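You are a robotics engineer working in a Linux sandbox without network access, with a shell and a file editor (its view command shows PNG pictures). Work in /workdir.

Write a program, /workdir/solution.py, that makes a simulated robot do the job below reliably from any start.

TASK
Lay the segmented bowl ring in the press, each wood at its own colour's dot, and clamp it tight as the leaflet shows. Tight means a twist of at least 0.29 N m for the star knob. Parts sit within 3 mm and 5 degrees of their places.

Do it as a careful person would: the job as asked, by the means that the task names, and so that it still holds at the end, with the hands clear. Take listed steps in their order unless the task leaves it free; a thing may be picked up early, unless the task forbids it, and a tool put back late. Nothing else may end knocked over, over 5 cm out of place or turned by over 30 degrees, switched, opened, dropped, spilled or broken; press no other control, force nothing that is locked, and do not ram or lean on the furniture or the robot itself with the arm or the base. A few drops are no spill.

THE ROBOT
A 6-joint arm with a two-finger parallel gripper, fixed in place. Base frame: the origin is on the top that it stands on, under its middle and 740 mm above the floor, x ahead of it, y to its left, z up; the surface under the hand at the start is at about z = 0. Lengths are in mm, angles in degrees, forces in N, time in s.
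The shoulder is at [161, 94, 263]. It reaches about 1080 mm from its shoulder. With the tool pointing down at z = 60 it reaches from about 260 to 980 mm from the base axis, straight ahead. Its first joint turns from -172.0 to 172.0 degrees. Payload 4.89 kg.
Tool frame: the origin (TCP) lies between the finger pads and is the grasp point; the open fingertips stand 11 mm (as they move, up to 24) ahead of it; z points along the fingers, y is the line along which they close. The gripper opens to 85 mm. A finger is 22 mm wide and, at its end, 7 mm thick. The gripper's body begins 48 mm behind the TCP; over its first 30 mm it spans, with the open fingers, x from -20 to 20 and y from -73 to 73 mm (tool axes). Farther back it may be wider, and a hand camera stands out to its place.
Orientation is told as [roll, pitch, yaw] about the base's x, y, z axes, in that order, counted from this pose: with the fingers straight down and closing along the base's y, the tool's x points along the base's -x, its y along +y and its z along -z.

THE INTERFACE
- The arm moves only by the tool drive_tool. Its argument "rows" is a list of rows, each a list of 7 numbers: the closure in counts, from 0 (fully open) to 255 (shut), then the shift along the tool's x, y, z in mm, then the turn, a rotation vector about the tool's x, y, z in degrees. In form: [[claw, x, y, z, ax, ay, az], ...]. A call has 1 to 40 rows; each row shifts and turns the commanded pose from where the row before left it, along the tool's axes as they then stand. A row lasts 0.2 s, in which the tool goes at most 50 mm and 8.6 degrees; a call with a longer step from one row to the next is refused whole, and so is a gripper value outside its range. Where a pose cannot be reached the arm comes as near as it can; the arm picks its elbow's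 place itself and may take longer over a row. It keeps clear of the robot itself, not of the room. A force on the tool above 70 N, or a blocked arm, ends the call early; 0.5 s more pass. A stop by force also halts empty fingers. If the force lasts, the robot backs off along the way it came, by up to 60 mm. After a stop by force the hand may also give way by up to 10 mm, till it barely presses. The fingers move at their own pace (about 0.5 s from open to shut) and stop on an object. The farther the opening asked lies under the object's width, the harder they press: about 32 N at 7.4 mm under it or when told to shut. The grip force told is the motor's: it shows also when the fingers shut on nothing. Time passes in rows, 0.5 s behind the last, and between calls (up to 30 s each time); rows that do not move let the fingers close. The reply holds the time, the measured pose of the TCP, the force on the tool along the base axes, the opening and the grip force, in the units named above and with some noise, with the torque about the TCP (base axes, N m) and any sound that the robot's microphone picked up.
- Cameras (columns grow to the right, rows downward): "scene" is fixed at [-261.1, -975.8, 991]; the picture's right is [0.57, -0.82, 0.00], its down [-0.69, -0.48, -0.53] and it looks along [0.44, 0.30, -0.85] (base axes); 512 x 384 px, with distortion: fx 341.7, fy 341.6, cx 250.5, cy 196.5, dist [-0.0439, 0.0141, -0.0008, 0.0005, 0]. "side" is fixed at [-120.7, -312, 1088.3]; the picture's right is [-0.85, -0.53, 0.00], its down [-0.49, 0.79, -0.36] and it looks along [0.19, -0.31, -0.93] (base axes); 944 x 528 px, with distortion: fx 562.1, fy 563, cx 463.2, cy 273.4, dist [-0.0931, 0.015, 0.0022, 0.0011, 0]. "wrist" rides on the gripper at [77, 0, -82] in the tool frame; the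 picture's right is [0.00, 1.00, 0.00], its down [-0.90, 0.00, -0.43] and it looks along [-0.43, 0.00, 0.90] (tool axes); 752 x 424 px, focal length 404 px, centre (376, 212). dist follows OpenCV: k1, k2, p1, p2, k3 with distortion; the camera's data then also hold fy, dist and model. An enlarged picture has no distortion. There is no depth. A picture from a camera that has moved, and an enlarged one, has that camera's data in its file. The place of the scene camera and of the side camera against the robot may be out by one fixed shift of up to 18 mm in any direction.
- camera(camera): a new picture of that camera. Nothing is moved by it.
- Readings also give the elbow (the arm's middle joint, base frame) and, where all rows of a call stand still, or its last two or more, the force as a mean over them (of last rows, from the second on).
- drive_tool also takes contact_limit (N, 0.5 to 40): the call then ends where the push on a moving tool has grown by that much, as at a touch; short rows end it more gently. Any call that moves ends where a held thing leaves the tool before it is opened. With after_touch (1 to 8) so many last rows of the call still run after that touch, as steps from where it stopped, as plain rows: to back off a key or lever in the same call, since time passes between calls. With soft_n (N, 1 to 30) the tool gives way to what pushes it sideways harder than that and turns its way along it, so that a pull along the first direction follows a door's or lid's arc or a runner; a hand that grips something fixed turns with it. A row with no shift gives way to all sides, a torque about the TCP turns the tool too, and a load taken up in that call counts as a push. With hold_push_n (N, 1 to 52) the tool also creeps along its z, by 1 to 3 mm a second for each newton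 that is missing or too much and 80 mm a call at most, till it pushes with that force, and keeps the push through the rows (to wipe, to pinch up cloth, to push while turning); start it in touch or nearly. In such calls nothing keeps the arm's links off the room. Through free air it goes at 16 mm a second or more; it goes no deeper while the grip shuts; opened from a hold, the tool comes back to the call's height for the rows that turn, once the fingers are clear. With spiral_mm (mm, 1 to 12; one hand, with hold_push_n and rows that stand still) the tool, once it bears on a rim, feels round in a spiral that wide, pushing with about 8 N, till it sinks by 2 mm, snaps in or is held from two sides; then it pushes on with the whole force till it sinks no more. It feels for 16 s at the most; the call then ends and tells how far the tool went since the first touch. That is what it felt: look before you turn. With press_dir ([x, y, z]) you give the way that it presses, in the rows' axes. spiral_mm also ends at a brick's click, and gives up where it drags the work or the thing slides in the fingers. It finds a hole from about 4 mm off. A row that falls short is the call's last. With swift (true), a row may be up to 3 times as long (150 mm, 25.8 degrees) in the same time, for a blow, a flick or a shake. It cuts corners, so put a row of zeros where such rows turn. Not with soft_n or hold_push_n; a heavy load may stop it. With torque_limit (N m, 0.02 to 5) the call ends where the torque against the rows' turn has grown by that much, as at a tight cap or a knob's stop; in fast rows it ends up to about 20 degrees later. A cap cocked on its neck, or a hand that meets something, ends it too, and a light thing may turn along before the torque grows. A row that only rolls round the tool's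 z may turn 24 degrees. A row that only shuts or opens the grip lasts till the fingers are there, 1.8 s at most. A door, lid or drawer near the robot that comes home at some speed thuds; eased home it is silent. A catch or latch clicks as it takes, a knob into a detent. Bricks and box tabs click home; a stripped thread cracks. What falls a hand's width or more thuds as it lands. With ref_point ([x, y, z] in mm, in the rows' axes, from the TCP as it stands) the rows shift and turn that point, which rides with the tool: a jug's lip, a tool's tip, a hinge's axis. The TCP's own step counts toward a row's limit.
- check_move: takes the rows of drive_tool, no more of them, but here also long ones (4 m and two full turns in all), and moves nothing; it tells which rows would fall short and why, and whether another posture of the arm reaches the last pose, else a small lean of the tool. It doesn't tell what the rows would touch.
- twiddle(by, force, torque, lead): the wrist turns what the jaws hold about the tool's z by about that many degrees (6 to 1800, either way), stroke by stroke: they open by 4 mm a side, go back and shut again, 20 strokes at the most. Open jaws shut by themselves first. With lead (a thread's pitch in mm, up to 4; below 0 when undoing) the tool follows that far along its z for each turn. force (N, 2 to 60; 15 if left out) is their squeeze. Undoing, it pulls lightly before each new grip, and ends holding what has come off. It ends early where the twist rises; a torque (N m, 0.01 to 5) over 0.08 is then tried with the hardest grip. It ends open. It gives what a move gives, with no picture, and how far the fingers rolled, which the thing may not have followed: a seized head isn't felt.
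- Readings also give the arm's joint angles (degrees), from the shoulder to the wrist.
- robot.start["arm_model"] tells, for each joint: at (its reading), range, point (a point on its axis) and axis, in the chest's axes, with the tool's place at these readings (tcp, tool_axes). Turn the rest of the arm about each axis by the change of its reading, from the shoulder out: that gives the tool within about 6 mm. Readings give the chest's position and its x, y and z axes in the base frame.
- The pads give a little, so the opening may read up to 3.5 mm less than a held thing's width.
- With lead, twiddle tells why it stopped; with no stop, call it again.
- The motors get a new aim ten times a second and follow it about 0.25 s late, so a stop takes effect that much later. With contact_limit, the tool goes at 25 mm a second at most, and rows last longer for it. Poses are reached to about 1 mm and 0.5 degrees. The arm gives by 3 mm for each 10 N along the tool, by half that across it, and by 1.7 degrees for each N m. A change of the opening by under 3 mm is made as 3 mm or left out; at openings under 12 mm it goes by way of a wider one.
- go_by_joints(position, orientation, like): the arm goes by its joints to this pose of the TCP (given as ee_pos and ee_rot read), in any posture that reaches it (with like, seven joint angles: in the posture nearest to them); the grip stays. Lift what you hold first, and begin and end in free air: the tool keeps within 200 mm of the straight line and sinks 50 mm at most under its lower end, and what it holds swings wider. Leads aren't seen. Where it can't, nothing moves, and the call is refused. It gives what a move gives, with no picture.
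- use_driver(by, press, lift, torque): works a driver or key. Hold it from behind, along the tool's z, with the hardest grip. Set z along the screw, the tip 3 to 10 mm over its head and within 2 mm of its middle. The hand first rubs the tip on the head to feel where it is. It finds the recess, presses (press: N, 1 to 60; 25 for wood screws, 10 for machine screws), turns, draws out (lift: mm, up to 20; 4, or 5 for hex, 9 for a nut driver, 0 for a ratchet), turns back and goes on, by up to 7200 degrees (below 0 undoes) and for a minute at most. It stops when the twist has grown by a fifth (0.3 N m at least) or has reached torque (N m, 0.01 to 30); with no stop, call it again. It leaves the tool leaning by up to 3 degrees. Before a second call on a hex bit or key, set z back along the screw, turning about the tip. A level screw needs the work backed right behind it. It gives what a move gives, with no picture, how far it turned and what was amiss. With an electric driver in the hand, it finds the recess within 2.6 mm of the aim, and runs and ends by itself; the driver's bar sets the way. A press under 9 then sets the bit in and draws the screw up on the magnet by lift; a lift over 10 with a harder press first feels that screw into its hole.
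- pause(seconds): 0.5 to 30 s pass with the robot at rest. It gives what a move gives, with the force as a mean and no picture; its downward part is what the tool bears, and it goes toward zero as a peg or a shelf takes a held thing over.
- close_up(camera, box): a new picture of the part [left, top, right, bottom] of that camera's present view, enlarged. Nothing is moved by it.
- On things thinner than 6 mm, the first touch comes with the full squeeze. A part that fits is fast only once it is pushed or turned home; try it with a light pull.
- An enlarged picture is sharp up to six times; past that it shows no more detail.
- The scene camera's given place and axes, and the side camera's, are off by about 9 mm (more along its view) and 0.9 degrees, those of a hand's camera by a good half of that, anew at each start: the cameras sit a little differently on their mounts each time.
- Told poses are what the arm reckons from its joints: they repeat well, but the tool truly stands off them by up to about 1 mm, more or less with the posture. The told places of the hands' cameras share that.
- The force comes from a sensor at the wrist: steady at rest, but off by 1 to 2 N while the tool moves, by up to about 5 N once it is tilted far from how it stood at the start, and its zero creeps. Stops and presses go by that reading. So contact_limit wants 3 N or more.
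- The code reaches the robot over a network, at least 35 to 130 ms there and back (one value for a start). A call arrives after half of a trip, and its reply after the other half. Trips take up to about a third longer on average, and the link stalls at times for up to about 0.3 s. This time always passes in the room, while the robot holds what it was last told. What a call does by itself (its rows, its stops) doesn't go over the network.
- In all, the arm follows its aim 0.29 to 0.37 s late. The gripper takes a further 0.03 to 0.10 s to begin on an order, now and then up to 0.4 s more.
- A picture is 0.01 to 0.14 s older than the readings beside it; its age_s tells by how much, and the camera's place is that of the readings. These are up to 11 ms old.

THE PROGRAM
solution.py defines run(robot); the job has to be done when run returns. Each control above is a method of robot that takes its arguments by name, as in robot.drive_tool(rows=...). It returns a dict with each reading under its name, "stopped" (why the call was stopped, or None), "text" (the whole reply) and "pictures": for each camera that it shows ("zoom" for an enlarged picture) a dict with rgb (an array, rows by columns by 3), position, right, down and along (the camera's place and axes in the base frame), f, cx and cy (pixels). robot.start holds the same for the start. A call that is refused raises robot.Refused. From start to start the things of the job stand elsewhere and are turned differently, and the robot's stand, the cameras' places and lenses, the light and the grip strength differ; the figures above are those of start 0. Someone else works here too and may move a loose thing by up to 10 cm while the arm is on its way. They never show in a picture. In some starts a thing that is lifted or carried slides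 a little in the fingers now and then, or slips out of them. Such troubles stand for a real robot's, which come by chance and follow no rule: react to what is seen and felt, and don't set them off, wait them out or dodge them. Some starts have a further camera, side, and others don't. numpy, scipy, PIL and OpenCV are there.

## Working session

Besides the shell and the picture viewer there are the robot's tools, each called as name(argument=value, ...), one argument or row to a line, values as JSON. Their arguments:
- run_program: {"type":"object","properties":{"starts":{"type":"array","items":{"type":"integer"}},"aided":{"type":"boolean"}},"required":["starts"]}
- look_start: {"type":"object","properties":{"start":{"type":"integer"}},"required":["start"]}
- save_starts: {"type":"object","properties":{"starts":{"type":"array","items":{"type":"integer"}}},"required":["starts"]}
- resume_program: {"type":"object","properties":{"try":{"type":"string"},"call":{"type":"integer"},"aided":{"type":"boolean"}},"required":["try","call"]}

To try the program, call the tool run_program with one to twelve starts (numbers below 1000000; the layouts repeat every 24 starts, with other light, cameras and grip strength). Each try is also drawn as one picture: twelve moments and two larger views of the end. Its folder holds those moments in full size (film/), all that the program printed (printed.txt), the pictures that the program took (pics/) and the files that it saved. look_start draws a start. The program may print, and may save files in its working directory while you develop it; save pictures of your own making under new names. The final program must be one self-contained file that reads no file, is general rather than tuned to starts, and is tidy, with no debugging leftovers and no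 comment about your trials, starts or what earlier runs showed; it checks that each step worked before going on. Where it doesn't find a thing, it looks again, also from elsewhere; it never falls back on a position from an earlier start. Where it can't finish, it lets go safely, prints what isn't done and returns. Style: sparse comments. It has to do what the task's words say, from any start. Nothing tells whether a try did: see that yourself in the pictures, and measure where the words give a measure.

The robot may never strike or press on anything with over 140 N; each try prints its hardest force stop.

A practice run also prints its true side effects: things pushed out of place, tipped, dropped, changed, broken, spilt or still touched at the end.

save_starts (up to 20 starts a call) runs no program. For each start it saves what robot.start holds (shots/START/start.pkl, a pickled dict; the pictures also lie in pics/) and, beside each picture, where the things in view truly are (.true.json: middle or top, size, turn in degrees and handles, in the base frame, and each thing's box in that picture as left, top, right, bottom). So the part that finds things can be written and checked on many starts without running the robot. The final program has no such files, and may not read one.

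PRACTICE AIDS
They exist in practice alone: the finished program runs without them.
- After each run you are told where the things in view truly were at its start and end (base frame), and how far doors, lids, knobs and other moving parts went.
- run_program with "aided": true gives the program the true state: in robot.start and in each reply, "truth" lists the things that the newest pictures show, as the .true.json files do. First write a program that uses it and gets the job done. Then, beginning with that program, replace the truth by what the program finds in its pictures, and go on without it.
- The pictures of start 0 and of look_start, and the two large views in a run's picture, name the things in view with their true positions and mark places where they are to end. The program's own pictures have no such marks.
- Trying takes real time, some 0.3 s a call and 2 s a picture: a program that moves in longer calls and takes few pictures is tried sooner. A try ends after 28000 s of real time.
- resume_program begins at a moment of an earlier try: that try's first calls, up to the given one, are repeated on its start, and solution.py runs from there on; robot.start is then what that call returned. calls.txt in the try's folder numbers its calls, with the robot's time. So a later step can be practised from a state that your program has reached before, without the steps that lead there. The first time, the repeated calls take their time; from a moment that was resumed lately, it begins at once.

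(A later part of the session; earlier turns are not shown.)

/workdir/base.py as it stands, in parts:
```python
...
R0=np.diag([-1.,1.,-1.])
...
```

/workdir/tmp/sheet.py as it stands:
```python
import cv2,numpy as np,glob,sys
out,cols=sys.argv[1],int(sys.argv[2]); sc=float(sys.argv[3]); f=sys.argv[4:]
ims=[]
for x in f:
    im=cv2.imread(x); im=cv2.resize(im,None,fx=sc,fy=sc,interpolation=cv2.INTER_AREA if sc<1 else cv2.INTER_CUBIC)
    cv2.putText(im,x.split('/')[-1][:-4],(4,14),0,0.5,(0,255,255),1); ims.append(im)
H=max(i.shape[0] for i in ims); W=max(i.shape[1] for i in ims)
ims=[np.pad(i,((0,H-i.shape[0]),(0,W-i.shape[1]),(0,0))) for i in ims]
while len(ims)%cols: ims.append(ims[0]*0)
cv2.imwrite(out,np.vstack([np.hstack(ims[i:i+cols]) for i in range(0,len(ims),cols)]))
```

```bash
mkdir -p /workdir/src && cd /workdir/src && cat > a_geom.py <<'E'
"""Lays a segmented ring in its press and clamps it. Lengths in mm, angles in degrees."""
from dataclasses import dataclass
from itertools import product

import cv2
import numpy as np
from scipy.ndimage import map_coordinates, maximum_filter
from scipy.optimize import least_squares
from scipy.spatial.transform import Rotation

UP = np.array([0.0, 0.0, 1.0])
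TOOL_DOWN = np.diag([-1.0, 1.0, -1.0])
LENS_AT = np.array([77.0, 0.0, -81.8])
LENS_AXES = np.array([[0, -0.903, -0.4297], [1, 0, 0], [0, -0.4297, 0.903]])

PLATE_HALF, PLATE_TOP, FENCE_TOP = 125.0, 18.0, 24.0
DOT_CIRCLE, DOT_RADIUS, SLOT_CIRCLE = 108.0, 8.7, 72.75
ROD_RADIUS, ROD_TOP, ROD_PITCH = 5.0, 101.0, 1.5
SEG_DEPTH, SEG_LONG, SEG_SHORT, SEG_HEIGHT = 24.0, 45.1, 32.2, 22.0
LEAFLET_WIDTH, LEAFLET_HEIGHT, LEAFLET_RUN, LEAFLET_DEPTH = 420.0, 265.0, 135.0, 193.0


class Trouble(Exception):
    """A step that can't be finished."""


def unit(v):
    return v / np.linalg.norm(v, axis=-1, keepdims=True)


def dot(a, b):
    return np.sum(a * b, axis=-1)


def heading(angle):
    a = np.radians(angle)
    return np.stack([np.cos(a), np.sin(a), np.zeros_like(a)], -1)


def bearing(v):
    return np.degrees(np.arctan2(v[..., 1], v[..., 0]))


def wrap(angle):
    return (angle + 180.0) % 360.0 - 180.0


def turn(rotvec):
    return Rotation.from_rotvec(rotvec, degrees=True).as_matrix()


def turn_between(a, b):
    """Rotation vector, in a's axes, that takes a to b."""
    return Rotation.from_matrix(a.T @ b).as_rotvec(degrees=True)


def at_height(p, z):
    return np.array([p[0], p[1], z], float)


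def apart(a, b):
    return float(np.hypot(a[0] - b[0], a[1] - b[1]))


def tool_axes(facing, lean=0.0):
    """The camera's side faces the bearing `facing`; the fingers lean that way by `lean`."""
    out, a = heading(facing), np.radians(lean)[..., None]
    x = out * np.cos(a) + UP * np.sin(a)
    z = out * np.sin(a) - UP * np.cos(a)
    return np.stack([x, np.cross(z, x), z], -1)


def finger_reach(opening):
    return float(np.interp(opening, [0, 24, 35, 52, 68, 85], [23.7, 23.8, 23.0, 20.4, 16.5, 11.0]))


E
cat > b_arm.py <<'E'
class Kinematics:
    """Closed-form model of the arm in the posture that it starts in."""

    def __init__(self, start):
        model = start["arm_model"]
        chest = np.array(start["chest position"], float)
        point, axis = np.array(model["point"]) + chest, np.array(model["axis"])
        side, flat = axis[1], lambda v: np.linalg.norm(v - (v @ axis[1]) * axis[1])
        self.root = point[0]
        self.upper, self.fore = flat(point[3] - point[1]), flat(point[4] - point[3])
        self.offsets = (point[[1, 4, 5]] - point[0]) @ side
        self.knuckle = (point[6] - point[5]) @ axis[5] * np.sign(axis[5] @ np.cross(axis[6], side))
        self.length = (np.array(model["tcp"]) + chest - point[5]) @ axis[6]
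        self.roll_limit = model["range"][6][1] - 3.0
        bend = np.radians([model["range"][3][1] - 7.0, model["range"][3][0] + 10.0])
        self.spans = np.sqrt(self.upper**2 + self.fore**2 + 2 * self.upper * self.fore * np.cos(bend))

    def plane(self, p, z):
        wrist = p - self.length * z - self.root
        radius = np.maximum(np.hypot(wrist[..., 0], wrist[..., 1]), self.offsets[2] + 1)
        out = heading(bearing(wrist) - np.degrees(np.arcsin(self.offsets[2] / radius)))
        side = np.cross(UP, out)
        return wrist, out, side, unit(np.cross(z, side))

    def roll(self, p, R):
        link = self.plane(p, R[..., 2])[3]
        return np.degrees(np.arctan2(dot(R[..., 1], link), -dot(R[..., 0], link)))

    def axes(self, p, z, roll):
        link, a = self.plane(p, z)[3], np.radians(roll)[..., None]
        x = -link * np.cos(a) - np.cross(z, link) * np.sin(a)
        return np.stack([x, np.cross(z, x), z], -1)

    def solve(self, p, R):
        """Whether the poses are in reach, and the elbow and wrist points that go with them."""
        wrist, out, side, link = self.plane(p, R[..., 2])
        inner = wrist - self.knuckle * link
        r, h = dot(inner, out), inner[..., 2]
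        span = np.hypot(r, h)
        ok = (span > self.spans[0]) & (span < self.spans[1]) & (r > 135)
        ok &= np.abs(self.roll(p, R)) < self.roll_limit
        cos = (self.upper**2 + span**2 - self.fore**2) / (2 * self.upper * np.maximum(span, 1))
        rise = (np.arctan2(h, r) + np.arccos(np.clip(cos, -1, 1)))[..., None]
        elbow = self.upper * (out * np.cos(rise) + UP * np.sin(rise)) + side * self.offsets[1]
        outer = inner + side * (self.offsets[1] - self.offsets[2])
        return ok, np.stack([elbow, outer, inner, wrist], -2) + self.root

    def line(self, start, end, step, swing=8.0):
        """Poses from start (left out) to end, with the last joint kept within its range."""
        (p0, R0), (p1, R1) = start, end
        roll0, roll1 = self.roll(p0, R0), self.roll(p1, R1)
        count = int(np.linalg.norm(p1 - p0) / step) + 1
        while True:
            t = np.linspace(0, 1, count + 1)[:, None]
            p = p0 + t * (p1 - p0)
            R = self.axes(p, unit(R0[:, 2] + t * (R1[:, 2] - R0[:, 2])), roll0 + t[:, 0] * (roll1 - roll0))
            most = np.degrees(Rotation.from_matrix(R[:-1].transpose(0, 2, 1) @ R[1:]).magnitude().max())
            if most <= swing:
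                return p[1:], R[1:]
            count = max(count + 1, int(count * min(most / swing, 30)))


class Arm:
    """Moves the tool to poses in the base frame and takes pictures."""

    def __init__(self, robot):
        self.robot = robot
        self.kin = Kinematics(robot.start)
        self.claw = 0
        self.mount = np.zeros(6)
        self.read(robot.start, resync=True)

    def read(self, reply, resync=False):
        self.p = np.array(reply["ee_pos"], float)
        self.R = Rotation.from_euler("xyz", reply["ee_rot"], degrees=True).as_matrix() @ TOOL_DOWN
        self.width = reply["grip_width"]
        self.force = np.array(reply["wrist_force"], float)
        self.reply = reply
        if resync:
            self.aim = (self.p, self.R)
        return reply

    @staticmethod
    def claw_for(opening):
        return int(round(np.interp(opening, [0, 24, 52, 85], [255, 183, 100, 0])))

    def drive(self, poses, **options):
        """Runs through the poses, one a row; returns why it stopped early, if it did."""
        for first in range(0, len(poses), 40):
            rows = []
            for p, R in poses[first:first + 40]:
                shift = self.aim[1].T @ (p - self.aim[0])
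                rows.append([self.claw, *shift.tolist(), *turn_between(self.aim[1], R).tolist()])
                self.aim = (p, R)
            reply = self.read(self.robot.drive_tool(rows=rows, **options))
            error, twist = self.p - self.aim[0], turn_between(self.aim[1], self.R)
            if reply["stopped"] or np.linalg.norm(error) > 6:
                self.aim = (self.p, self.R)
                return reply["stopped"] or "fell short"
            if not options and np.linalg.norm(error) < 2.5:
                self.aim = (self.aim[0] + 0.2 * error, self.aim[1] @ turn(0.2 * twist))
        return None

    def move(self, *stops, step=45.0, **options):
        poses, last = [], self.aim
        for stop in stops:
            poses += zip(*self.kin.line(last, stop, step))
            last = stop
        return self.drive(poses, **options)

    def grip(self, opening):
        self.claw = self.claw_for(opening)
        self.drive([self.aim])
        return self.width

    def look(self):
        picture = self.robot.camera(camera="wrist")["pictures"]["wrist"]
        told = np.array([picture["right"], picture["down"], picture["along"]], float).T
        view = View(picture, (self.p, Rotation.from_matrix(told @ LENS_AXES.T).as_matrix()), self.width)
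        view.mount(self.mount)
        return view


E
cat > c_view.py <<'E'
class View:
    """A picture with the pose of its camera."""

    def __init__(self, picture, tool=None, opening=None):
        self.rgb = np.asarray(picture["rgb"], np.float32)
        self.focal = np.array([picture["f"], picture.get("fy", picture["f"])])
        self.centre = np.array([picture["cx"], picture["cy"]])
        self.dist = picture.get("dist")
        self.p = np.array(picture["position"], float)
        self.R = np.array([picture["right"], picture["down"], picture["along"]], float).T
        self.tool, self.opening = tool, opening
        self.log = np.log(cv2.GaussianBlur(self.rgb, (0, 0), 0.7) + 6.0)
        self.open = np.ones(self.rgb.shape[:2], np.float32)

    def mount(self, error):
        """Places a hand camera on the tool, and masks what the fingers hide."""
        p, R = self.tool
        self.p, self.R = p + R @ (LENS_AT + error[:3]), R @ LENS_AXES @ turn(error[3:])
        return self

    def mask_fingers(self):
        p, R = self.tool
        half, tip = self.opening / 2, finger_reach(self.opening)
        for s in (1, -1):
            corners = [(x, s * y, z) for x in (-13, 13)
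                       for y, z in ((half - 2, tip + 2), (half + 9, tip + 2), (half - 2, -22), (half + 20, -22))]
            hull = cv2.convexHull(self.project(p + np.array(corners) @ R.T).astype(np.int32))
            cv2.fillConvexPoly(self.open, hull, 0.0)

    def project(self, points):
        q = (points - self.p) @ self.R
        q = q[..., :2] / np.maximum(q[..., 2:], 1.0)
        if self.dist is not None:
            k1, k2, p1, p2, k3 = self.dist
            x, y = np.moveaxis(np.clip(q, -1.5, 1.5), -1, 0)
            r2 = x * x + y * y
            s = 1 + r2 * (k1 + r2 * (k2 + r2 * k3))
            q = np.stack([x * s + 2 * p1 * x * y + p2 * (r2 + 2 * x * x),
                          y * s + 2 * p2 * x * y + p1 * (r2 + 2 * y * y)], -1)
        return q * self.focal + self.centre

    def on_level(self, pixels, z):
        q = (np.asarray(pixels, float) - self.centre) / self.focal
        ray = np.concatenate([q, np.ones_like(q[..., :1])], -1) @ self.R.T
        return self.p + ray * ((z - self.p[2]) / np.minimum(ray[..., 2:], -1e-3))

    def at(self, image, pixels):
        """Samples an image between its pixels; outside of it the value is 0."""
        flat = np.asarray(pixels, np.float32).reshape(-1, 2)
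        rows = np.pad(flat, ((0, -len(flat) % 512), (0, 0))).reshape(-1, 512, 2)
        values = cv2.remap(image, np.clip(rows, -9, 9999), None, cv2.INTER_LINEAR)
        return values.reshape(-1, *image.shape[2:])[:len(flat)].reshape(*np.shape(pixels)[:-1], *image.shape[2:])

    def sample(self, image, points):
        return self.at(image, self.project(points))

    def sees(self, points):
        return self.sample(self.open, points) > 0.99


def grid(centre, half, pitch, z):
    steps = np.arange(-half, half + pitch / 2, pitch)
    x, y = np.meshgrid(centre[0] + steps, centre[1] + steps, indexing="ij")
    return np.stack([x, y, np.full_like(x, z)], -1)


def ring_mean(image, seen, pitch, inner, outer):
    """Mean of a top view over a ring round every point, and the share of the ring that is seen."""
    n = int(outer / pitch) + 1
    r = np.hypot(*np.mgrid[-n:n + 1, -n:n + 1]) * pitch
    kernel = ((r >= inner) & (r <= outer)).astype(np.float32)
    kernel /= kernel.sum()
    seen = seen.astype(np.float32)
    share = cv2.filter2D(seen, -1, kernel, borderType=cv2.BORDER_CONSTANT)
    total = cv2.filter2D(image * seen, -1, kernel, borderType=cv2.BORDER_CONSTANT)
    return total / np.maximum(share, 1e-3), share


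E
cat > d_press.py <<'E'
def spot_press(view):
    """Score and place of the best match for wood, blue channel, wooden fence and blue plate."""
    points = grid((0, 0), 1100, 3.0, PLATE_TOP + 3)
    seen = view.sees(points)
    warmth = view.sample(view.log[..., 0] - view.log[..., 2], points)
    rings = [ring_mean(warmth, seen, 3.0, *r) for r in ((15, 54), (66, 80), (87, 95), (101, 122))]
    boss, channel, fence, plate = (mean for mean, _ in rings)
    score = np.minimum.reduce([(boss - channel) / 2, (boss - plate) / 2, fence - channel, fence - plate])
    score[np.minimum.reduce([share for _, share in rings]) < 0.6] = 0
    best = np.unravel_index(np.argmax(score), score.shape)
    return float(score[best]), at_height(points[best], 0)


class Press:
    """The press: its middle, its turn and the wood that each of its twelve dots asks for."""

    def __init__(self, view, centre):
        around = heading(np.arange(0, 360, 30.0))
        shifts = grid((0, 0), 6, 1.5, 0).reshape(-1, 3)
        best = -np.inf
        for yaw in np.arange(0, 30, 0.75):
            dots = centre + shifts[:, None] + DOT_CIRCLE * heading(yaw + np.arange(0, 360, 30.0)) + PLATE_TOP * UP
            rim, beside = (view.sample(view.log[..., 1], dots[:, :, None] + r * around) for r in (7.8, 11))
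            score = np.median(rim - beside, axis=2).mean(axis=1)
            if score.max() > best:
                best, self.yaw, self.centre = score.max(), yaw, centre + shifts[score.argmax()]
        self.woods = None

    def bearings(self):
        return self.yaw + np.arange(0, 360, 30.0)

    def dots(self):
        return self.centre + DOT_CIRCLE * heading(self.bearings()) + PLATE_TOP * UP

    def slot(self, k):
        return self.centre + SLOT_CIRCLE * heading(self.bearings()[k])

    def find_dots(self, view, search):
        """Pixels of the dots' middles, from the outer edges of their white rims."""
        around = heading(np.arange(0, 360, 12.0))
        green = view.log[..., 1]
        shifts = grid((0, 0), search, 0.75, 0).reshape(-1, 1, 1, 3)
        rim, beside = (view.sample(green, self.dots()[:, None] + shifts + r * around) for r in (7.8, 10.5))
        common = np.median(rim - beside, axis=2).mean(axis=1).argmax()
        radii, found = np.arange(7.0, 11.0, 0.1), {}
        for k, middle in enumerate(self.dots() + shifts[common, 0]):
            if not view.sees(middle + 11 * around).all():
                continue
            for _ in range(2):
                profile = view.sample(np.exp(green), middle + around[:, None] * radii[:, None])
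                fall = cv2.GaussianBlur(-np.diff(profile, axis=1), (0, 0), 2.5, sigmaY=0.01)
                edge = radii[fall.argmax(axis=1)] + 0.05
                fit = least_squares(lambda x: edge - x[2] - around[:, :2] @ x[:2], [0, 0, DOT_RADIUS],
                                    loss="cauchy", f_scale=0.15)
                middle = middle + [*fit.x[:2], 0]
            if np.mean(np.abs(fit.fun) < 0.35) > 0.8 and abs(fit.x[2] - DOT_RADIUS) < 0.7:
                found[k] = view.project(middle)
        return found

    def calibrate(self, sightings):
        """Fits the press's pose and the hand camera's mounting error; returns that and the misfit."""
        def misfit(x):
            self.centre, self.yaw = x[6:9], x[9]
            dots = self.dots()
            errors = [view.mount(x[:6]).project(dots[list(found)]) - list(found.values())
                      for view, found in sightings if found]
            prior = np.r_[x[:3] / 5, x[3:6] / 0.6, x[8] / 0.3] * 0.3
            return np.r_[np.concatenate(errors).ravel(), prior]

        fit = least_squares(misfit, np.r_[np.zeros(6), self.centre, self.yaw], loss="soft_l1", f_scale=0.4)
        misfit(fit.x)
        return fit.x[:6], float(np.sqrt(np.mean(fit.fun[:-7] ** 2)))

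    def read_colours(self, sightings):
        patch = grid((0, 0), 3, 1.5, 0).reshape(-1, 3)
        colours = []
        for k, middle in enumerate(self.dots()):
            seen = [view.sample(view.log, middle + patch).mean(axis=0)
                    - np.median(view.sample(view.log, self.centre + FENCE_TOP * UP + 35 * heading(self.bearings())), axis=0)
                    for view, found in sightings if k in found]
            if not seen:
                return False
            colours.append(np.median(seen, axis=0))
        red, green, _ = np.array(colours).T
        self.woods = ["padauk" if r - g > 0.55 else "maple" if g > -0.5 else "walnut" for r, g in zip(red, green)]
        return True


E
cd .. && cat > tmp/t1.py <<'E'
import sys,glob,pickle,time
exec(''.join(open(f'src/{n}.py').read() for n in ('a_geom','b_arm','c_view','d_press')))
for i in range(24):
    s=pickle.load(open(f'shots/{i}/start.pkl','rb'))
    t=time.time()
    print(i,[(k,round(a,2),b[:2]) for k,p in s['pictures'].items() for a,b in [spot_press(View(p))]],round(time.time()-t,2))
k=Kinematics(s); print(vars(k))
p=np.array(s['ee_pos']); R=Rotation.from_euler("xyz", s["ee_rot"], degrees=True).as_matrix() @ TOOL_DOWN
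print(k.roll(p,R),s['joint angles'],k.solve(p,R),s['elbow'],k.axes(p,R[:,2],k.roll(p,R)),tool_axes(np.array(180.),np.array(10.)))
E
python3 tmp/t1.py
```

```text
0 [('scene', 0.23, array([ 271., -557.])), ('wrist', 0.05, array([742., 121.])), ('side', 0.27, array([ 256., -545.]))] 1.57
1 [('scene', 0.23, array([ 316., -422.])), ('wrist', 0.06, array([385., -86.])), ('side', 0.25, array([ 292., -434.]))] 1.41
2 [('scene', 0.25, array([ 235., -596.])), ('wrist', 0.07, array([ 301., -230.])), ('side', 0.27, array([ 262., -596.]))] 1.43
3 [('scene', 0.25, array([ 313., -566.])), ('wrist', 0.27, array([ 295., -548.])), ('side', 0.28, array([ 310., -539.]))] 1.43
4 [('scene', 0.25, array([ 298., -545.])), ('wrist', 0.26, array([ 304., -539.])), ('side', 0.25, array([ 319., -539.]))] 1.48
5 [('scene', 0.27, array([ 307., -452.])), ('wrist', 0.25, array([ 289., -494.])), ('side', 0.24, array([ 313., -476.]))] 1.32
6 [('scene', 0.24, array([ 292., -488.])), ('wrist', 0.25, array([ 307., -491.])), ('side', 0.25, array([ 292., -479.]))] 1.49
7 [('scene', 0.25, array([ 265., -509.])), ('wrist', 0.17, array([ 259., -536.])), ('side', 0.25, array([ 250., -521.]))] 1.47
8 [('scene', 0.25, array([ 295., -479.])), ('wrist', 0.04, array([ 808., -344.])), ('side', 0.27, array([ 286., -491.]))] 1.37
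9 [('scene', 0.24, array([ 595., -188.])), ('wrist', 0.11, array([ 619., -203.])), ('side', 0.26, array([ 628., -212.]))] 1.43
10 [('scene', 0.24, array([ 319., -440.])), ('wrist', 0.26, array([ 304., -449.])), ('side', 0.26, array([ 289., -455.]))] 1.29
11 [('scene', 0.26, array([ 238., -557.])), ('wrist', 0.03, array([ 643., -605.])), ('side', 0.27, array([ 250., -560.]))] 1.56
12 [('scene', 0.25, array([ 322., -437.])), ('wrist', 0.24, array([ 298., -449.])), ('side', 0.22, array([ 316., -440.]))] 1.47
13 [('scene', 0.21, array([ 298., -425.])), ('wrist', 0.25, array([ 298., -440.])), ('side', 0.22, array([ 271., -428.]))] 1.48
14 [('scene', 0.24, array([ 601., -248.])), ('wrist', 0.26, array([ 586., -242.])), ('side', 0.25, array([ 601., -257.]))] 1.49
15 [('scene', 0.23, array([ 316., -542.])), ('wrist', 0.25, array([ 292., -542.])), ('side', 0.27, array([ 307., -554.]))] 1.44
16 [('scene', 0.26, array([ 220., -593.])), ('wrist', 0.04, array([ 457., -503.])), ('side', 0.26, array([ 235., -581.]))] 1.49
17 [('scene', 0.23, array([ 295., -452.])), ('wrist', 0.02, array([ 538., -398.])), ('side', 0.26, array([ 289., -443.]))] 1.39
18 [('scene', 0.23, array([ 313., -491.])), ('wrist', 0.27, array([ 301., -494.])), ('side', 0.26, array([ 292., -497.]))] 1.41
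19 [('scene', 0.26, array([ 253., -581.])), ('wrist', 0.06, array([598., 148.])), ('side', 0.26, array([ 253., -581.]))] 1.48
20 [('scene', 0.26, array([ 652., -242.])), ('wrist', 0.27, array([ 661., -230.])), ('side', 0.26, array([ 661., -233.]))] 1.51
21 [('scene', 0.26, array([ 298., -548.])), ('wrist', 0.27, array([ 301., -548.])), ('side', 0.26, array([ 316., -512.]))] 1.36
22 [('scene', 0.23, array([ 250., -590.])), ('wrist', 0.21, array([ 241., -602.])), ('side', 0.25, array([ 274., -599.]))] 1.32
23 [('scene', 0.27, array([ 214., -527.])), ('wrist', 0.06, array([ 739., -416.])), ('side', 0.26, array([ 247., -542.]))] 1.41
{'root': array([ 60.1,   0. , 263.2]), 'upper': np.float64(424.99659267121825), 'fore': np.float64(392.0249327055162), 'offsets': array([137.95325,   7.01469, 133.97484]), 'knuckle': np.float64(100.05978999999998), 'length': np.float64(242.00534000000002), 'roll_limit': 172.0, 'spans': array([166.06139089, 812.55310519])}
-68.05569385502285 [-68.0, 6.0, 0.0, 104.9, 110.9, 90.1, -68.1] (np.True_, array([[  83.07745024,  -38.05515262,  685.92349331],
       [ 220.48903479, -377.40551472,  545.77023422],
       [ 338.16764834, -329.75445387,  545.77023422],
       [ 375.72237814, -422.49926281,  545.7049714 ]])) [83.2, -37.9, 685.9] [[-9.99996954e-01 -1.74532837e-03 -1.74532571e-03]
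 [-1.74532571e-03  9.99998477e-01 -3.04617110e-06]
 [ 1.74532837e-03  1.99052743e-20 -9.99998477e-01]] [[-9.84807753e-01  1.22464680e-16 -1.73648178e-01]
 [ 1.20604166e-16  1.00000000e+00  2.12657685e-17]
 [ 1.73648178e-01  0.00000000e+00 -9.84807753e-01]]
```

```bash
cd /workdir && cat > src/dev_rec.py <<'E'
import pickle as _pk, time as _tm
_look = Arm.look
_count = [0]
def _rec_look(self, *a, **k):
    import inspect
    view = _look(self, *a, **k)
    _count[0] += 1
    tag = '_'.join(f.function for f in inspect.stack()[1:3])
    ok, png = cv2.imencode('.png', view.rgb.astype(np.uint8))
    _pk.dump(dict(png=png.tobytes(), f=view.focal[0], c=view.centre, tool=view.tool, opening=view.opening, mount=self.mount, tag=tag,
                  truth=getattr(self.robot, 'truth', None), time=self.reply['time_s'], note=getattr(self,'note',None)), open(f'v_{_count[0]:03d}.pkl', 'wb'))
    return view
Arm.look = _rec_look
class Spy:
    def __init__(self, robot):
        self._r = robot; self.start = robot.start; self.Refused = robot.Refused; self.truth = robot.start.get('truth')
    def __getattr__(self, name):
        def call(**k):
            r = getattr(self._r, name)(**k)
            if r.get('truth') is not None: self.truth = r['truth']
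            return r
        return call
E
cat > src/dev_gather.py <<'E'
def run(robot):
    robot = Spy(robot)
    arm = Arm(robot); kin = arm.kin
    known = {}
    for t in robot.start['truth']: known[(t['name'], tuple(t['centre']))] = t
    score, centre = max((spot_press(View(robot.start['pictures'][k])) for k in ('scene',)), key=lambda s: s[0])
    def cam_pose(target, distance, roll, lean):
        facing = bearing(target - kin.root) + 165 - roll
        for _ in range(3):
            R = tool_axes(np.array(facing), np.array(float(lean)))
            p = target - R @ (LENS_AT + distance * LENS_AXES[:, 2])
            facing -= wrap(roll - kin.roll(p, R))
        return p, R
    def go(*stops):
        r = arm.move(*stops)
        if r: print('STOP', r, stops[-1][0], arm.reply['text'])
    go((at_height(arm.p, 400), arm.R), cam_pose(centre, 480, -70, 25))
    view = arm.look(); view.mask_fingers()
    score, centre = spot_press(view); print(score, centre)
    press = Press(view, centre)
    sight = []
    for roll, lean, dist in ((-150, 0, 310), (-60, 0, 300), (30, 25, 290), (120, 0, 300)):
        go(cam_pose(press.centre + PLATE_TOP * UP, dist, roll, lean))
        view = arm.look(); view.mask_fingers()
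        sight.append((view, press.find_dots(view, 6)))
    arm.mount, err = press.calibrate(sight)
    print([len(s[1]) for s in sight], arm.mount.round(2), err, press.centre.round(2), press.yaw, press.read_colours(sight), press.woods)
    out = heading(bearing(press.centre - kin.root))
    for r, roll in ((830, 160), (560, 0), (300, 0)):
        T = at_height(kin.root, 0) + r * out
        go((at_height(arm.aim[0], max(arm.aim[0][2], 350)), arm.aim[1]), cam_pose(T, 500, roll, 25.4))
        arm.look()
        for t in robot.truth: known[(t['name'], tuple(t['centre']))] = t
    _pk.dump((known, vars(press), arm.mount, robot.start['arm_model'], robot.start['chest position']), open('known.pkl', 'wb'))
    n = 0
    for (name, c), t in known.items():
        c = np.array(c); r = apart(c, kin.root)
        if 'pencil' in name or 'leaflet' in name: continue
        if 'segment' in name:
            if name.startswith('maple') and n >= 2: continue
            n += name.startswith('maple')
        z = heading(bearing(c - kin.root)) * (0.6 if r > 900 else -0.45 if r < 330 else 0) - UP
        z = unit(z)
        p = at_height(c, 25) - z * 130
        R = kin.axes(p, z, np.array(165.0 if r > 900 else 0.0))
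        if not kin.solve(p, R)[0] or (c - press.centre) @ heading(0 if centre[1] < -350 else 45) > 110: continue
        if not (r > 900 or r < 330): p = at_height(c, 130)
        go((at_height(arm.aim[0], 200) - 60*heading(bearing(arm.aim[0]-kin.root))*(apart(arm.aim[0],kin.root)>850), arm.aim[1]), (at_height(p, 200) - 60*heading(bearing(c-kin.root))*(r>900), R), (p, R))
        arm.note = name
        arm.look()
E
cat src/[a-d]_*.py src/dev_rec.py src/dev_gather.py > solution.py
```

```text
(no output)
```

run_program(
  starts=[24,28,33,37,41,44],
  aided=true,
)

```text
start 24: the program ran to its end; ended at 70 s after 36 calls; force stops 0; side effects: none; picture: runs/008_start24/film.png
truly, at the start (base frame, mm): maple segment middle [205.0, -798.0, 11.0], turned 91.0 degrees; walnut segment middle [71.0, -793.0, 11.0], turned 58.0 degrees; maple segment middle [336.0, -869.0, 11.0], turned -129.0 degrees; padauk segment middle [398.0, -715.0, 11.0], turned 105.0 degrees; maple segment middle [271.0, -719.0, 11.0], turned -178.0 degrees; walnut segment middle [284.0, -807.0, 11.0], turned 71.0 degrees; maple segment middle [389.0, -798.0, 11.0], turned -158.0 degrees; padauk segment middle [87.0, -716.0, 11.0], turned -65.0 degrees; maple segment middle [184.0, -731.0, 11.0], turned -90.0 degrees; walnut segment middle [29.0, -858.0, 11.0], turned -34.0 degrees; maple segment middle [473.0, -935.0, 11.0], turned -59.0 degrees; padauk segment middle [200.0, -970.0, 11.0], turned -156.0 degrees; pressure disc middle [322.0, -314.0, 16.0], turned 84.0 degrees; steel collar middle [45.0, -597.0, 5.0], turned 79.0 degrees; star knob middle [109.0, -242.0, 12.0], turned -113.0 degrees; green pencil middle [289.0, -65.0, 86.0], turned 90.0 degrees
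truly, at the end (base frame, mm): maple segment middle [205.0, -798.0, 11.0], turned 91.0 degrees; walnut segment middle [71.0, -793.0, 11.0], turned 58.0 degrees; maple segment middle [336.0, -869.0, 11.0], turned -129.0 degrees; padauk segment middle [398.0, -715.0, 11.0], turned 105.0 degrees; maple segment middle [271.0, -719.0, 11.0], turned -178.0 degrees; walnut segment middle [284.0, -807.0, 11.0], turned 71.0 degrees; maple segment middle [389.0, -798.0, 11.0], turned -158.0 degrees; padauk segment middle [87.0, -716.0, 11.0], turned -65.0 degrees; maple segment middle [184.0, -731.0, 11.0], turned -90.0 degrees; walnut segment middle [29.0, -858.0, 11.0], turned -34.0 degrees; maple segment middle [473.0, -935.0, 11.0], turned -59.0 degrees; padauk segment middle [200.0, -970.0, 11.0], turned -156.0 degrees; pressure disc middle [322.0, -314.0, 16.0], turned 84.0 degrees; steel collar middle [45.0, -597.0, 5.0], turned 79.0 degrees; star knob middle [109.0, -242.0, 12.0], turned -113.0 degrees; drying block middle [270.0, -65.0, 25.0], turned -90.0 degrees
0.2559216320514679 [ 247. -548.    0.]
[12, 12, 0, 0] [-2.6   2.08  2.21 -0.19  0.54  0.14] 0.07406709454721447 [ 2.5042e+02 -5.4000e+02  1.0000e-02] -0.012424246319248265 True ['padauk', 'maple', 'walnut', 'maple', 'padauk', 'maple', 'walnut', 'maple', 'padauk', 'maple', 'walnut', 'maple']

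start 28: the program ran to its end; ended at 71 s after 36 calls; force stops 0; side effects: none; picture: runs/008_start28/film.png
truly, at the start (base frame, mm): maple segment middle [235.0, -827.0, 11.0], turned 178.0 degrees; walnut segment middle [162.0, -850.0, 11.0], turned 32.0 degrees; maple segment middle [452.0, -736.0, 11.0], turned -24.0 degrees; padauk segment middle [389.0, -734.0, 11.0], turned -55.0 degrees; maple segment middle [317.0, -714.0, 11.0], turned -1.0 degrees; walnut segment middle [290.0, -993.0, 11.0], turned -166.0 degrees; maple segment middle [335.0, -826.0, 11.0], turned 32.0 degrees; padauk segment middle [69.0, -662.0, 11.0], turned 36.0 degrees; maple segment middle [134.0, -687.0, 11.0], turned -133.0 degrees; walnut segment middle [80.0, -886.0, 11.0], turned 126.0 degrees; maple segment middle [464.0, -906.0, 11.0], turned -115.0 degrees; padauk segment middle [359.0, -907.0, 11.0], turned 89.0 degrees; pressure disc middle [360.0, -306.0, 16.0], turned -164.0 degrees; steel collar middle [456.0, -585.0, 5.0], turned 175.0 degrees; star knob middle [186.0, -351.0, 12.0], turned 86.0 degrees
truly, at the end (base frame, mm): maple segment middle [235.0, -827.0, 11.0], turned 178.0 degrees; walnut segment middle [162.0, -850.0, 11.0], turned 32.0 degrees; maple segment middle [452.0, -736.0, 11.0], turned -24.0 degrees; padauk segment middle [389.0, -734.0, 11.0], turned -55.0 degrees; maple segment middle [317.0, -714.0, 11.0], turned -1.0 degrees; walnut segment middle [290.0, -993.0, 11.0], turned -166.0 degrees; maple segment middle [335.0, -826.0, 11.0], turned 32.0 degrees; padauk segment middle [69.0, -662.0, 11.0], turned 36.0 degrees; maple segment middle [134.0, -687.0, 11.0], turned -133.0 degrees; walnut segment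 middle [80.0, -886.0, 11.0], turned 126.0 degrees; maple segment middle [464.0, -906.0, 11.0], turned -115.0 degrees; padauk segment middle [359.0, -907.0, 11.0], turned 89.0 degrees; pressure disc middle [360.0, -306.0, 16.0], turned -164.0 degrees; steel collar middle [456.0, -585.0, 5.0], turned 175.0 degrees; star knob middle [186.0, -351.0, 12.0], turned 86.0 degrees; green pencil middle [259.0, -65.0, 86.0], turned 90.0 degrees
0.25209930539131165 [ 301. -542.    0.]
[11, 9, 7, 8] [-2.6  -2.35  3.97  0.11  0.12 -0.27] 0.20081689560835023 [ 299.81 -541.1     0.62] -0.13911840960900407 True ['padauk', 'maple', 'walnut', 'maple', 'padauk', 'maple', 'walnut', 'maple', 'padauk', 'maple', 'walnut', 'maple']

start 33: the program ran to its end; ended at 67 s after 38 calls; force stops 0; side effects: none; picture: runs/008_start33/film.png
truly, at the start (base frame, mm): maple segment middle [746.0, -435.0, 11.0], turned 69.0 degrees; walnut segment middle [654.0, -516.0, 11.0], turned -106.0 degrees; maple segment middle [850.0, -339.0, 11.0], turned 36.0 degrees; padauk segment middle [817.0, -277.0, 11.0], turned -160.0 degrees; maple segment middle [673.0, -412.0, 11.0], turned -125.0 degrees; walnut segment middle [761.0, -534.0, 11.0], turned 25.0 degrees; maple segment middle [792.0, -380.0, 11.0], turned -104.0 degrees; padauk segment middle [605.0, -447.0, 11.0], turned 34.0 degrees; maple segment middle [729.0, -337.0, 11.0], turned 44.0 degrees; walnut segment middle [935.0, -541.0, 11.0], turned 0.0 degrees; maple segment middle [951.0, -343.0, 11.0], turned 1.0 degrees; padauk segment middle [811.0, -506.0, 11.0], turned -139.0 degrees; pressure disc middle [488.0, 28.0, 16.0], turned 58.0 degrees; steel collar middle [642.0, -15.0, 5.0], turned -170.0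 degrees; star knob middle [535.0, -404.0, 12.0], turned 169.0 degrees; green pencil middle [264.0, 102.0, 86.0], turned 135.0 degrees
truly, at the end (base frame, mm): maple segment middle [746.0, -435.0, 11.0], turned 69.0 degrees; walnut segment middle [654.0, -516.0, 11.0], turned -106.0 degrees; maple segment middle [850.0, -339.0, 11.0], turned 36.0 degrees; padauk segment middle [817.0, -277.0, 11.0], turned -160.0 degrees; maple segment middle [673.0, -412.0, 11.0], turned -125.0 degrees; walnut segment middle [761.0, -534.0, 11.0], turned 25.0 degrees; maple segment middle [792.0, -380.0, 11.0], turned -104.0 degrees; padauk segment middle [605.0, -447.0, 11.0], turned 34.0 degrees; maple segment middle [729.0, -337.0, 11.0], turned 44.0 degrees; walnut segment middle [935.0, -541.0, 11.0], turned 0.0 degrees; maple segment middle [951.0, -343.0, 11.0], turned 1.0 degrees; padauk segment middle [811.0, -506.0, 11.0], turned -139.0 degrees; pressure disc middle [488.0, 28.0, 16.0], turned 58.0 degrees; steel collar middle [642.0, -15.0, 5.0], turned -170.0 degrees; star knob middle [535.0, -404.0, 12.0], turned 169.0 degrees; green pencil middle [264.0, 102.0, 86.0], turned 135.0 degrees
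0.2561866343021393 [ 619. -206.    0.]
[7, 6, 0, 1] [ 0.86 -3.35 -6.24 -0.14 -0.39  0.06] 0.09300026597206368 [ 6.2855e+02 -2.0524e+02 -2.0000e-02] 14.74001341999714 False None

start 37: the program crashed; ended at 13 s after 10 calls; force stops 0; side effects: none; picture: runs/008_start37/film.png
truly, at the start (base frame, mm): maple segment middle [213.0, -714.0, 11.0], turned -113.0 degrees; walnut segment middle [188.0, -658.0, 11.0], turned -86.0 degrees; maple segment middle [340.0, -779.0, 11.0], turned -84.0 degrees; padauk segment middle [408.0, -643.0, 11.0], turned 26.0 degrees; maple segment middle [350.0, -609.0, 11.0], turned -30.0 degrees; walnut segment middle [210.0, -807.0, 11.0], turned 57.0 degrees; maple segment middle [374.0, -711.0, 11.0], turned -29.0 degrees; padauk segment middle [47.0, -635.0, 11.0], turned 26.0 degrees; maple segment middle [283.0, -650.0, 11.0], turned 152.0 degrees; walnut segment middle [82.0, -833.0, 11.0], turned -24.0 degrees; maple segment middle [544.0, -830.0, 11.0], turned 107.0 degrees; padauk segment middle [339.0, -847.0, 11.0], turned 175.0 degrees; pressure disc middle [409.0, -192.0, 16.0], turned 150.0 degrees; steel collar middle [114.0, -253.0, 5.0], turned 106.0 degrees
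truly, at the end (base frame, mm): maple segment middle [213.0, -714.0, 11.0], turned -113.0 degrees; walnut segment middle [188.0, -658.0, 11.0], turned -86.0 degrees; maple segment middle [340.0, -779.0, 11.0], turned -84.0 degrees; padauk segment middle [408.0, -643.0, 11.0], turned 26.0 degrees; maple segment middle [350.0, -609.0, 11.0], turned -30.0 degrees; walnut segment middle [210.0, -807.0, 11.0], turned 57.0 degrees; maple segment middle [374.0, -711.0, 11.0], turned -29.0 degrees; padauk segment middle [47.0, -635.0, 11.0], turned 26.0 degrees; maple segment middle [283.0, -650.0, 11.0], turned 152.0 degrees; walnut segment middle [82.0, -833.0, 11.0], turned -24.0 degrees; maple segment middle [544.0, -830.0, 11.0], turned 107.0 degrees; padauk segment middle [339.0, -847.0, 11.0], turned 175.0 degrees; pressure disc middle [409.0, -192.0, 16.0], turned 150.0 degrees; steel collar middle [114.0, -253.0, 5.0], turned 106.0 degrees; star knob middle [246.0, -117.0, 12.0], turned -20.0 degrees; segment press leaflet middle [559.0, -548.0, 133.0], turned -94.0 degrees
73.3, 86.4, -0.1]
elbow: [99.1, -409.0, 371.0]
out of reach, approached as far as the arm can: row 5 (row 5: joint 3 at its end (1 is at the shoulder); short by 6.0 mm and 8.0 degrees)
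joints allow a turn about the tool's z of: [170.0, -170.0]
chest position: [0.0, 0.1, 262.9]
chest axes: [[1.0, 0.0, 0.0], [0.0, 1.0, 0.0], [0.0, 0.0, 1.0]]
Traceback (most recent call last):
  File "solution.py", line 413, in run
    arm.mount, err = press.calibrate(sight)
                     ~~~~~~~~~~~~~~~^^^^^^^
  File "solution.py", line 347, in calibrate
    fit = least_squares(misfit, np.r_[np.zeros(6), self.centre, self.yaw], loss="soft_l1", f_scale=0.4)
  File "solution.py", line 345, in misfit
    return np.r_[np.concatenate(errors).ravel(), prior]
                 ~~~~~~~~~~~~~~^^^^^^^^
ValueError: need at least one array to concatenate

start 41: the program ran to its end; ended at 53 s after 32 calls; force stops 0; side effects: none; picture: runs/008_start41/film.png
truly, at the start (base frame, mm): maple segment middle [132.0, -578.0, 11.0], turned 108.0 degrees; walnut segment middle [154.0, -675.0, 11.0], turned -114.0 degrees; maple segment middle [413.0, -700.0, 11.0], turned 7.0 degrees; padauk segment middle [417.0, -615.0, 11.0], turned 0.0 degrees; maple segment middle [334.0, -627.0, 11.0], turned -13.0 degrees; walnut segment middle [213.0, -787.0, 11.0], turned -151.0 degrees; maple segment middle [295.0, -737.0, 11.0], turned 8.0 degrees; padauk segment middle [195.0, -606.0, 11.0], turned -24.0 degrees; maple segment middle [285.0, -630.0, 11.0], turned 5.0 degrees; walnut segment middle [110.0, -749.0, 11.0], turned -104.0 degrees; maple segment middle [398.0, -818.0, 11.0], turned -13.0 degrees; padauk segment middle [294.0, -805.0, 11.0], turned 0.0 degrees; pressure disc middle [411.0, -186.0, 16.0], turned 82.0 degrees; steel collar middle [120.0, -277.0, 5.0], turned 89.0 degrees; star knob middle [210.0, -95.0, 12.0], turned -5.0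 degrees
truly, at the end (base frame, mm): maple segment middle [132.0, -578.0, 11.0], turned 108.0 degrees; walnut segment middle [154.0, -675.0, 11.0], turned -114.0 degrees; maple segment middle [413.0, -700.0, 11.0], turned 7.0 degrees; padauk segment middle [417.0, -615.0, 11.0], turned 0.0 degrees; maple segment middle [334.0, -627.0, 11.0], turned -13.0 degrees; walnut segment middle [213.0, -787.0, 11.0], turned -151.0 degrees; maple segment middle [295.0, -737.0, 11.0], turned 8.0 degrees; padauk segment middle [195.0, -606.0, 11.0], turned -24.0 degrees; maple segment middle [285.0, -630.0, 11.0], turned 5.0 degrees; walnut segment middle [110.0, -749.0, 11.0], turned -104.0 degrees; maple segment middle [398.0, -818.0, 11.0], turned -13.0 degrees; padauk segment middle [294.0, -805.0, 11.0], turned 0.0 degrees; pressure disc middle [411.0, -186.0, 16.0], turned 82.0 degrees; steel collar middle [120.0, -277.0, 5.0], turned 89.0 degrees; star knob middle [210.0, -95.0, 12.0], turned -5.0 degrees; green pencil middle [259.0, 35.0, 86.0], turned 90.0 degrees
0.23925045132637024 [ 301. -440.    0.]
[12, 12, 11, 12] [-6.45  1.36  2.59  0.35 -0.02  0.38] 0.11834301802302735 [ 3.0071e+02 -4.3962e+02  9.0000e-02] -0.3131806619559816 True ['padauk', 'maple', 'walnut', 'maple', 'padauk', 'maple', 'walnut', 'maple', 'padauk', 'maple', 'walnut', 'maple']

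start 44: the program ran to its end; ended at 65 s after 36 calls; force stops 0; side effects: ds pen2 is still touched; ds pencil2 is still touched; picture: runs/008_start44/film.png
truly, at the start (base frame, mm): maple segment middle [769.0, -443.0, 11.0], turned 100.0 degrees; walnut segment middle [613.0, -571.0, 11.0], turned 120.0 degrees; maple segment middle [900.0, -365.0, 11.0], turned -167.0 degrees; padauk segment middle [893.0, -276.0, 11.0], turned -89.0 degrees; maple segment middle [834.0, -326.0, 11.0], turned 31.0 degrees; walnut segment middle [895.0, -570.0, 11.0], turned 10.0 degrees; maple segment middle [901.0, -439.0, 11.0], turned 47.0 degrees; padauk segment middle [684.0, -483.0, 11.0], turned 107.0 degrees; maple segment middle [754.0, -367.0, 11.0], turned -17.0 degrees; walnut segment middle [740.0, -551.0, 11.0], turned -15.0 degrees; maple segment middle [876.0, -491.0, 11.0], turned 108.0 degrees; padauk segment middle [1025.0, -406.0, 11.0], turned 115.0 degrees; pressure disc middle [370.0, -47.0, 16.0], turned 132.0 degrees; steel collar middle [487.0, -132.0, 5.0], turned 115.0 degrees; star knob middle [587.0, -25.0, 12.0], turned -59.0 degrees; green pencil middle [300.0, 66.0, 86.0], turned 135.0 degrees
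truly, at the end (base frame, mm): maple segment middle [769.0, -443.0, 11.0], turned 100.0 degrees; walnut segment middle [613.0, -571.0, 11.0], turned 120.0 degrees; maple segment middle [900.0, -365.0, 11.0], turned -167.0 degrees; padauk segment middle [893.0, -276.0, 11.0], turned -89.0 degrees; maple segment middle [834.0, -326.0, 11.0], turned 31.0 degrees; walnut segment middle [895.0, -570.0, 11.0], turned 10.0 degrees; maple segment middle [901.0, -439.0, 11.0], turned 47.0 degrees; padauk segment middle [684.0, -483.0, 11.0], turned 107.0 degrees; maple segment middle [754.0, -367.0, 11.0], turned -17.0 degrees; walnut segment middle [740.0, -551.0, 11.0], turned -15.0 degrees; maple segment middle [876.0, -491.0, 11.0], turned 108.0 degrees; padauk segment middle [1025.0, -406.0, 11.0], turned 115.0 degrees; pressure disc middle [370.0, -47.0, 16.0], turned 132.0 degrees; steel collar middle [487.0, -132.0, 5.0], turned 115.0 degrees; star knob middle [587.0, -25.0, 12.0], turned -59.0 degrees; green pencil middle [303.0, 63.0, 87.0], turned 135.0 degrees
0.25927796959877014 [ 661. -245.    0.]
[4, 3, 3, 4] [  3.22  -1.02 -10.2   -0.33   0.02  -0.04] 0.14413080112304702 [ 6.6505e+02 -2.4136e+02  5.2000e-01] 15.086909096259351 False None
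STOP fell short [325.51391456  47.39333401 143.54979567] time_s: 64.6
ee_pos: [330.8, 50.5, 154.7]
ee_rot: [-6.2, 22.1, -10.6]
wrist_force: [5.2, 11.2, 39.8]
torque: [1.24, -0.46, -0.08]
grip_width: 82.5
gripper_force: 0.0
joint angles: [-12.0, -4.1, 0.0, 138.0, 111.9, 96.8, -1.3]
elbow: [31.9, 12.9, 687.0]
joints allow a turn about the tool's z of: [170.0, -170.0]
chest position: [-0.1, -0.1, 263.0]
chest axes: [[1.0, 0.0, 0.0004], [0.0, 1.0, 0.0001], [-0.0004, -0.0001, 1.0]]
```

```bash
cd /workdir; ls runs; for d in runs/00[89]* runs/01*; do echo $d; cut -c1-400 $d/printed.txt | head -20; done
```

```text
003_start1
004_start1
005_start1
006_start1
007_start1
008_start24
008_start28
008_start33
008_start37
008_start41
008_start44
runs/008_start24
0.2559216320514679 [ 247. -548.    0.]
[12, 12, 0, 0] [-2.6   2.08  2.21 -0.19  0.54  0.14] 0.07406709454721447 [ 2.5042e+02 -5.4000e+02  1.0000e-02] -0.012424246319248265 True ['padauk', 'maple', 'walnut', 'maple', 'padauk', 'maple', 'walnut', 'maple', 'padauk', 'maple', 'walnut', 'maple']
runs/008_start28
0.25209930539131165 [ 301. -542.    0.]
[11, 9, 7, 8] [-2.6  -2.35  3.97  0.11  0.12 -0.27] 0.20081689560835023 [ 299.81 -541.1     0.62] -0.13911840960900407 True ['padauk', 'maple', 'walnut', 'maple', 'padauk', 'maple', 'walnut', 'maple', 'padauk', 'maple', 'walnut', 'maple']
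runs/008_start33
0.2561866343021393 [ 619. -206.    0.]
[7, 6, 0, 1] [ 0.86 -3.35 -6.24 -0.14 -0.39  0.06] 0.09300026597206368 [ 6.2855e+02 -2.0524e+02 -2.0000e-02] 14.74001341999714 False None
runs/008_start37
STOP fell short [ 317.16040076 -438.64132927  373.32001627] time_s: 1.8
ee_pos: [-189.5, -746.4, 399.3]
ee_rot: [0.0, 0.0, 0.0]
wrist_force: [-0.3, -0.7, -0.5]
torque: [0.08, -0.04, 0.0]
grip_width: 85.2
gripper_force: 0.0
joint angles: [-118.3, 42.8, 0.0, 37.3, 80.2, 90.0, -118.3]
elbow: [-71.0, -257.9, 575.0]
out of reach, approached as far as the arm can: row 2 (row 2: the arm would meet the robot's body; short by 35.0 mm and 2.0 degrees)
joints allow a turn about the tool's z of: [290.0, -50.0]
chest position: [0.0, 0.1, 262.9]
chest axes: [[1.0, 0.0, 0.0], [0.0, 1.0, 0.0], [0.0, 0.0, 1.0]]
0.05106112360954285 [ 298. -869.    0.]
STOP fell short [ 272.6205782  -916.88221756  216.13      ] time_s: 5.6
ee_pos: [194.1, -887.9, 243.9]
ee_rot: [0.1, 0.7, 54.6]
wrist_force: [-0.3, -0.2, -0.3]
torque: [0.02, -0.05, 0.0]
grip_width: 85.2
runs/008_start41
0.23925045132637024 [ 301. -440.    0.]
[12, 12, 11, 12] [-6.45  1.36  2.59  0.35 -0.02  0.38] 0.11834301802302735 [ 3.0071e+02 -4.3962e+02  9.0000e-02] -0.3131806619559816 True ['padauk', 'maple', 'walnut', 'maple', 'padauk', 'maple', 'walnut', 'maple', 'padauk', 'maple', 'walnut', 'maple']
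runs/008_start44
0.25927796959877014 [ 661. -245.    0.]
[4, 3, 3, 4] [  3.22  -1.02 -10.2   -0.33   0.02  -0.04] 0.14413080112304702 [ 6.6505e+02 -2.4136e+02  5.2000e-01] 15.086909096259351 False None
STOP fell short [325.51391456  47.39333401 143.54979567] time_s: 64.6
ee_pos: [330.8, 50.5, 154.7]
ee_rot: [-6.2, 22.1, -10.6]
wrist_force: [5.2, 11.2, 39.8]
torque: [1.24, -0.46, -0.08]
grip_width: 82.5
gripper_force: 0.0
joint angles: [-12.0, -4.1, 0.0, 138.0, 111.9, 96.8, -1.3]
elbow: [31.9, 12.9, 687.0]
joints allow a turn about the tool's z of: [170.0, -170.0]
chest position: [-0.1, -0.1, 263.0]
chest axes: [[1.0, 0.0, 0.0004], [0.0, 1.0, 0.0001], [-0.0004, -0.0001, 1.0]]
runs/01*cut: 'runs/01*/printed.txt': No such file or directory
```

```bash
cd /workdir && python3 tmp/sheet.py tmp/a.png 3 0.85 $(for s in 24 28 33 41 44; do ls runs/008_start$s/pics/*wrist.png | sed -n '7,9p'; done); grep -A14 STOP runs/008_start37/printed.txt | grep -v -e chest -e torque -e grip | head -50
```

```text
STOP fell short [ 317.16040076 -438.64132927  373.32001627] time_s: 1.8
ee_pos: [-189.5, -746.4, 399.3]
ee_rot: [0.0, 0.0, 0.0]
wrist_force: [-0.3, -0.7, -0.5]
joint angles: [-118.3, 42.8, 0.0, 37.3, 80.2, 90.0, -118.3]
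elbow: [-71.0, -257.9, 575.0]
out of reach, approached as far as the arm can: row 2 (row 2: the arm would meet the robot's body; short by 35.0 mm and 2.0 degrees)
joints allow a turn about the tool's z of: [290.0, -50.0]
0.05106112360954285 [ 298. -869.    0.]
STOP fell short [ 272.6205782  -916.88221756  216.13      ] time_s: 5.6
ee_pos: [194.1, -887.9, 243.9]
ee_rot: [0.1, 0.7, 54.6]
wrist_force: [-0.3, -0.2, -0.3]
joint angles: [-89.9, 73.1, 0.0, 2.2, 75.9, 90.5, -144.5]
elbow: [68.0, -407.2, 385.9]
out of reach, approached as far as the arm can: row 11 (row 11: joint 3 at its end (1 is at the shoulder); short by 45.0 mm and 5.0 degrees)
joints allow a turn about the tool's z of: [320.0, -30.0]
STOP fell short [ 279.76989614 -894.38537533  201.32096651] time_s: 10.9
ee_pos: [258.6, -857.6, 205.4]
ee_rot: [7.0, 2.7, -54.8]
wrist_force: [-0.4, -0.1, 0.1]
joint angles: [-87.0, 73.4, 0.0, 6.1, 73.5, 85.5, -32.3]
elbow: [87.9, -406.0, 385.0]
out of reach, approached as far as the arm can: row 5 (row 5: joint 3 at its end (1 is at the shoulder); short by 6.0 mm and 8.0 degrees)
joints allow a turn about the tool's z of: [200.0, -140.0]
STOP fell short [ 345.14575779 -884.11734939  207.1       ] time_s: 12.9
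ee_pos: [276.8, -860.7, 204.6]
ee_rot: [3.6, 4.6, -85.4]
wrist_force: [-0.2, -0.1, -0.1]
joint angles: [-85.6, 75.3, 0.0, 2.6, 73.3, 86.4, -0.1]
elbow: [99.1, -409.0, 371.0]
out of reach, approached as far as the arm can: row 5 (row 5: joint 3 at its end (1 is at the shoulder); short by 6.0 mm and 8.0 degrees)
joints allow a turn about the tool's z of: [170.0, -170.0]
Traceback (most recent call last):
```

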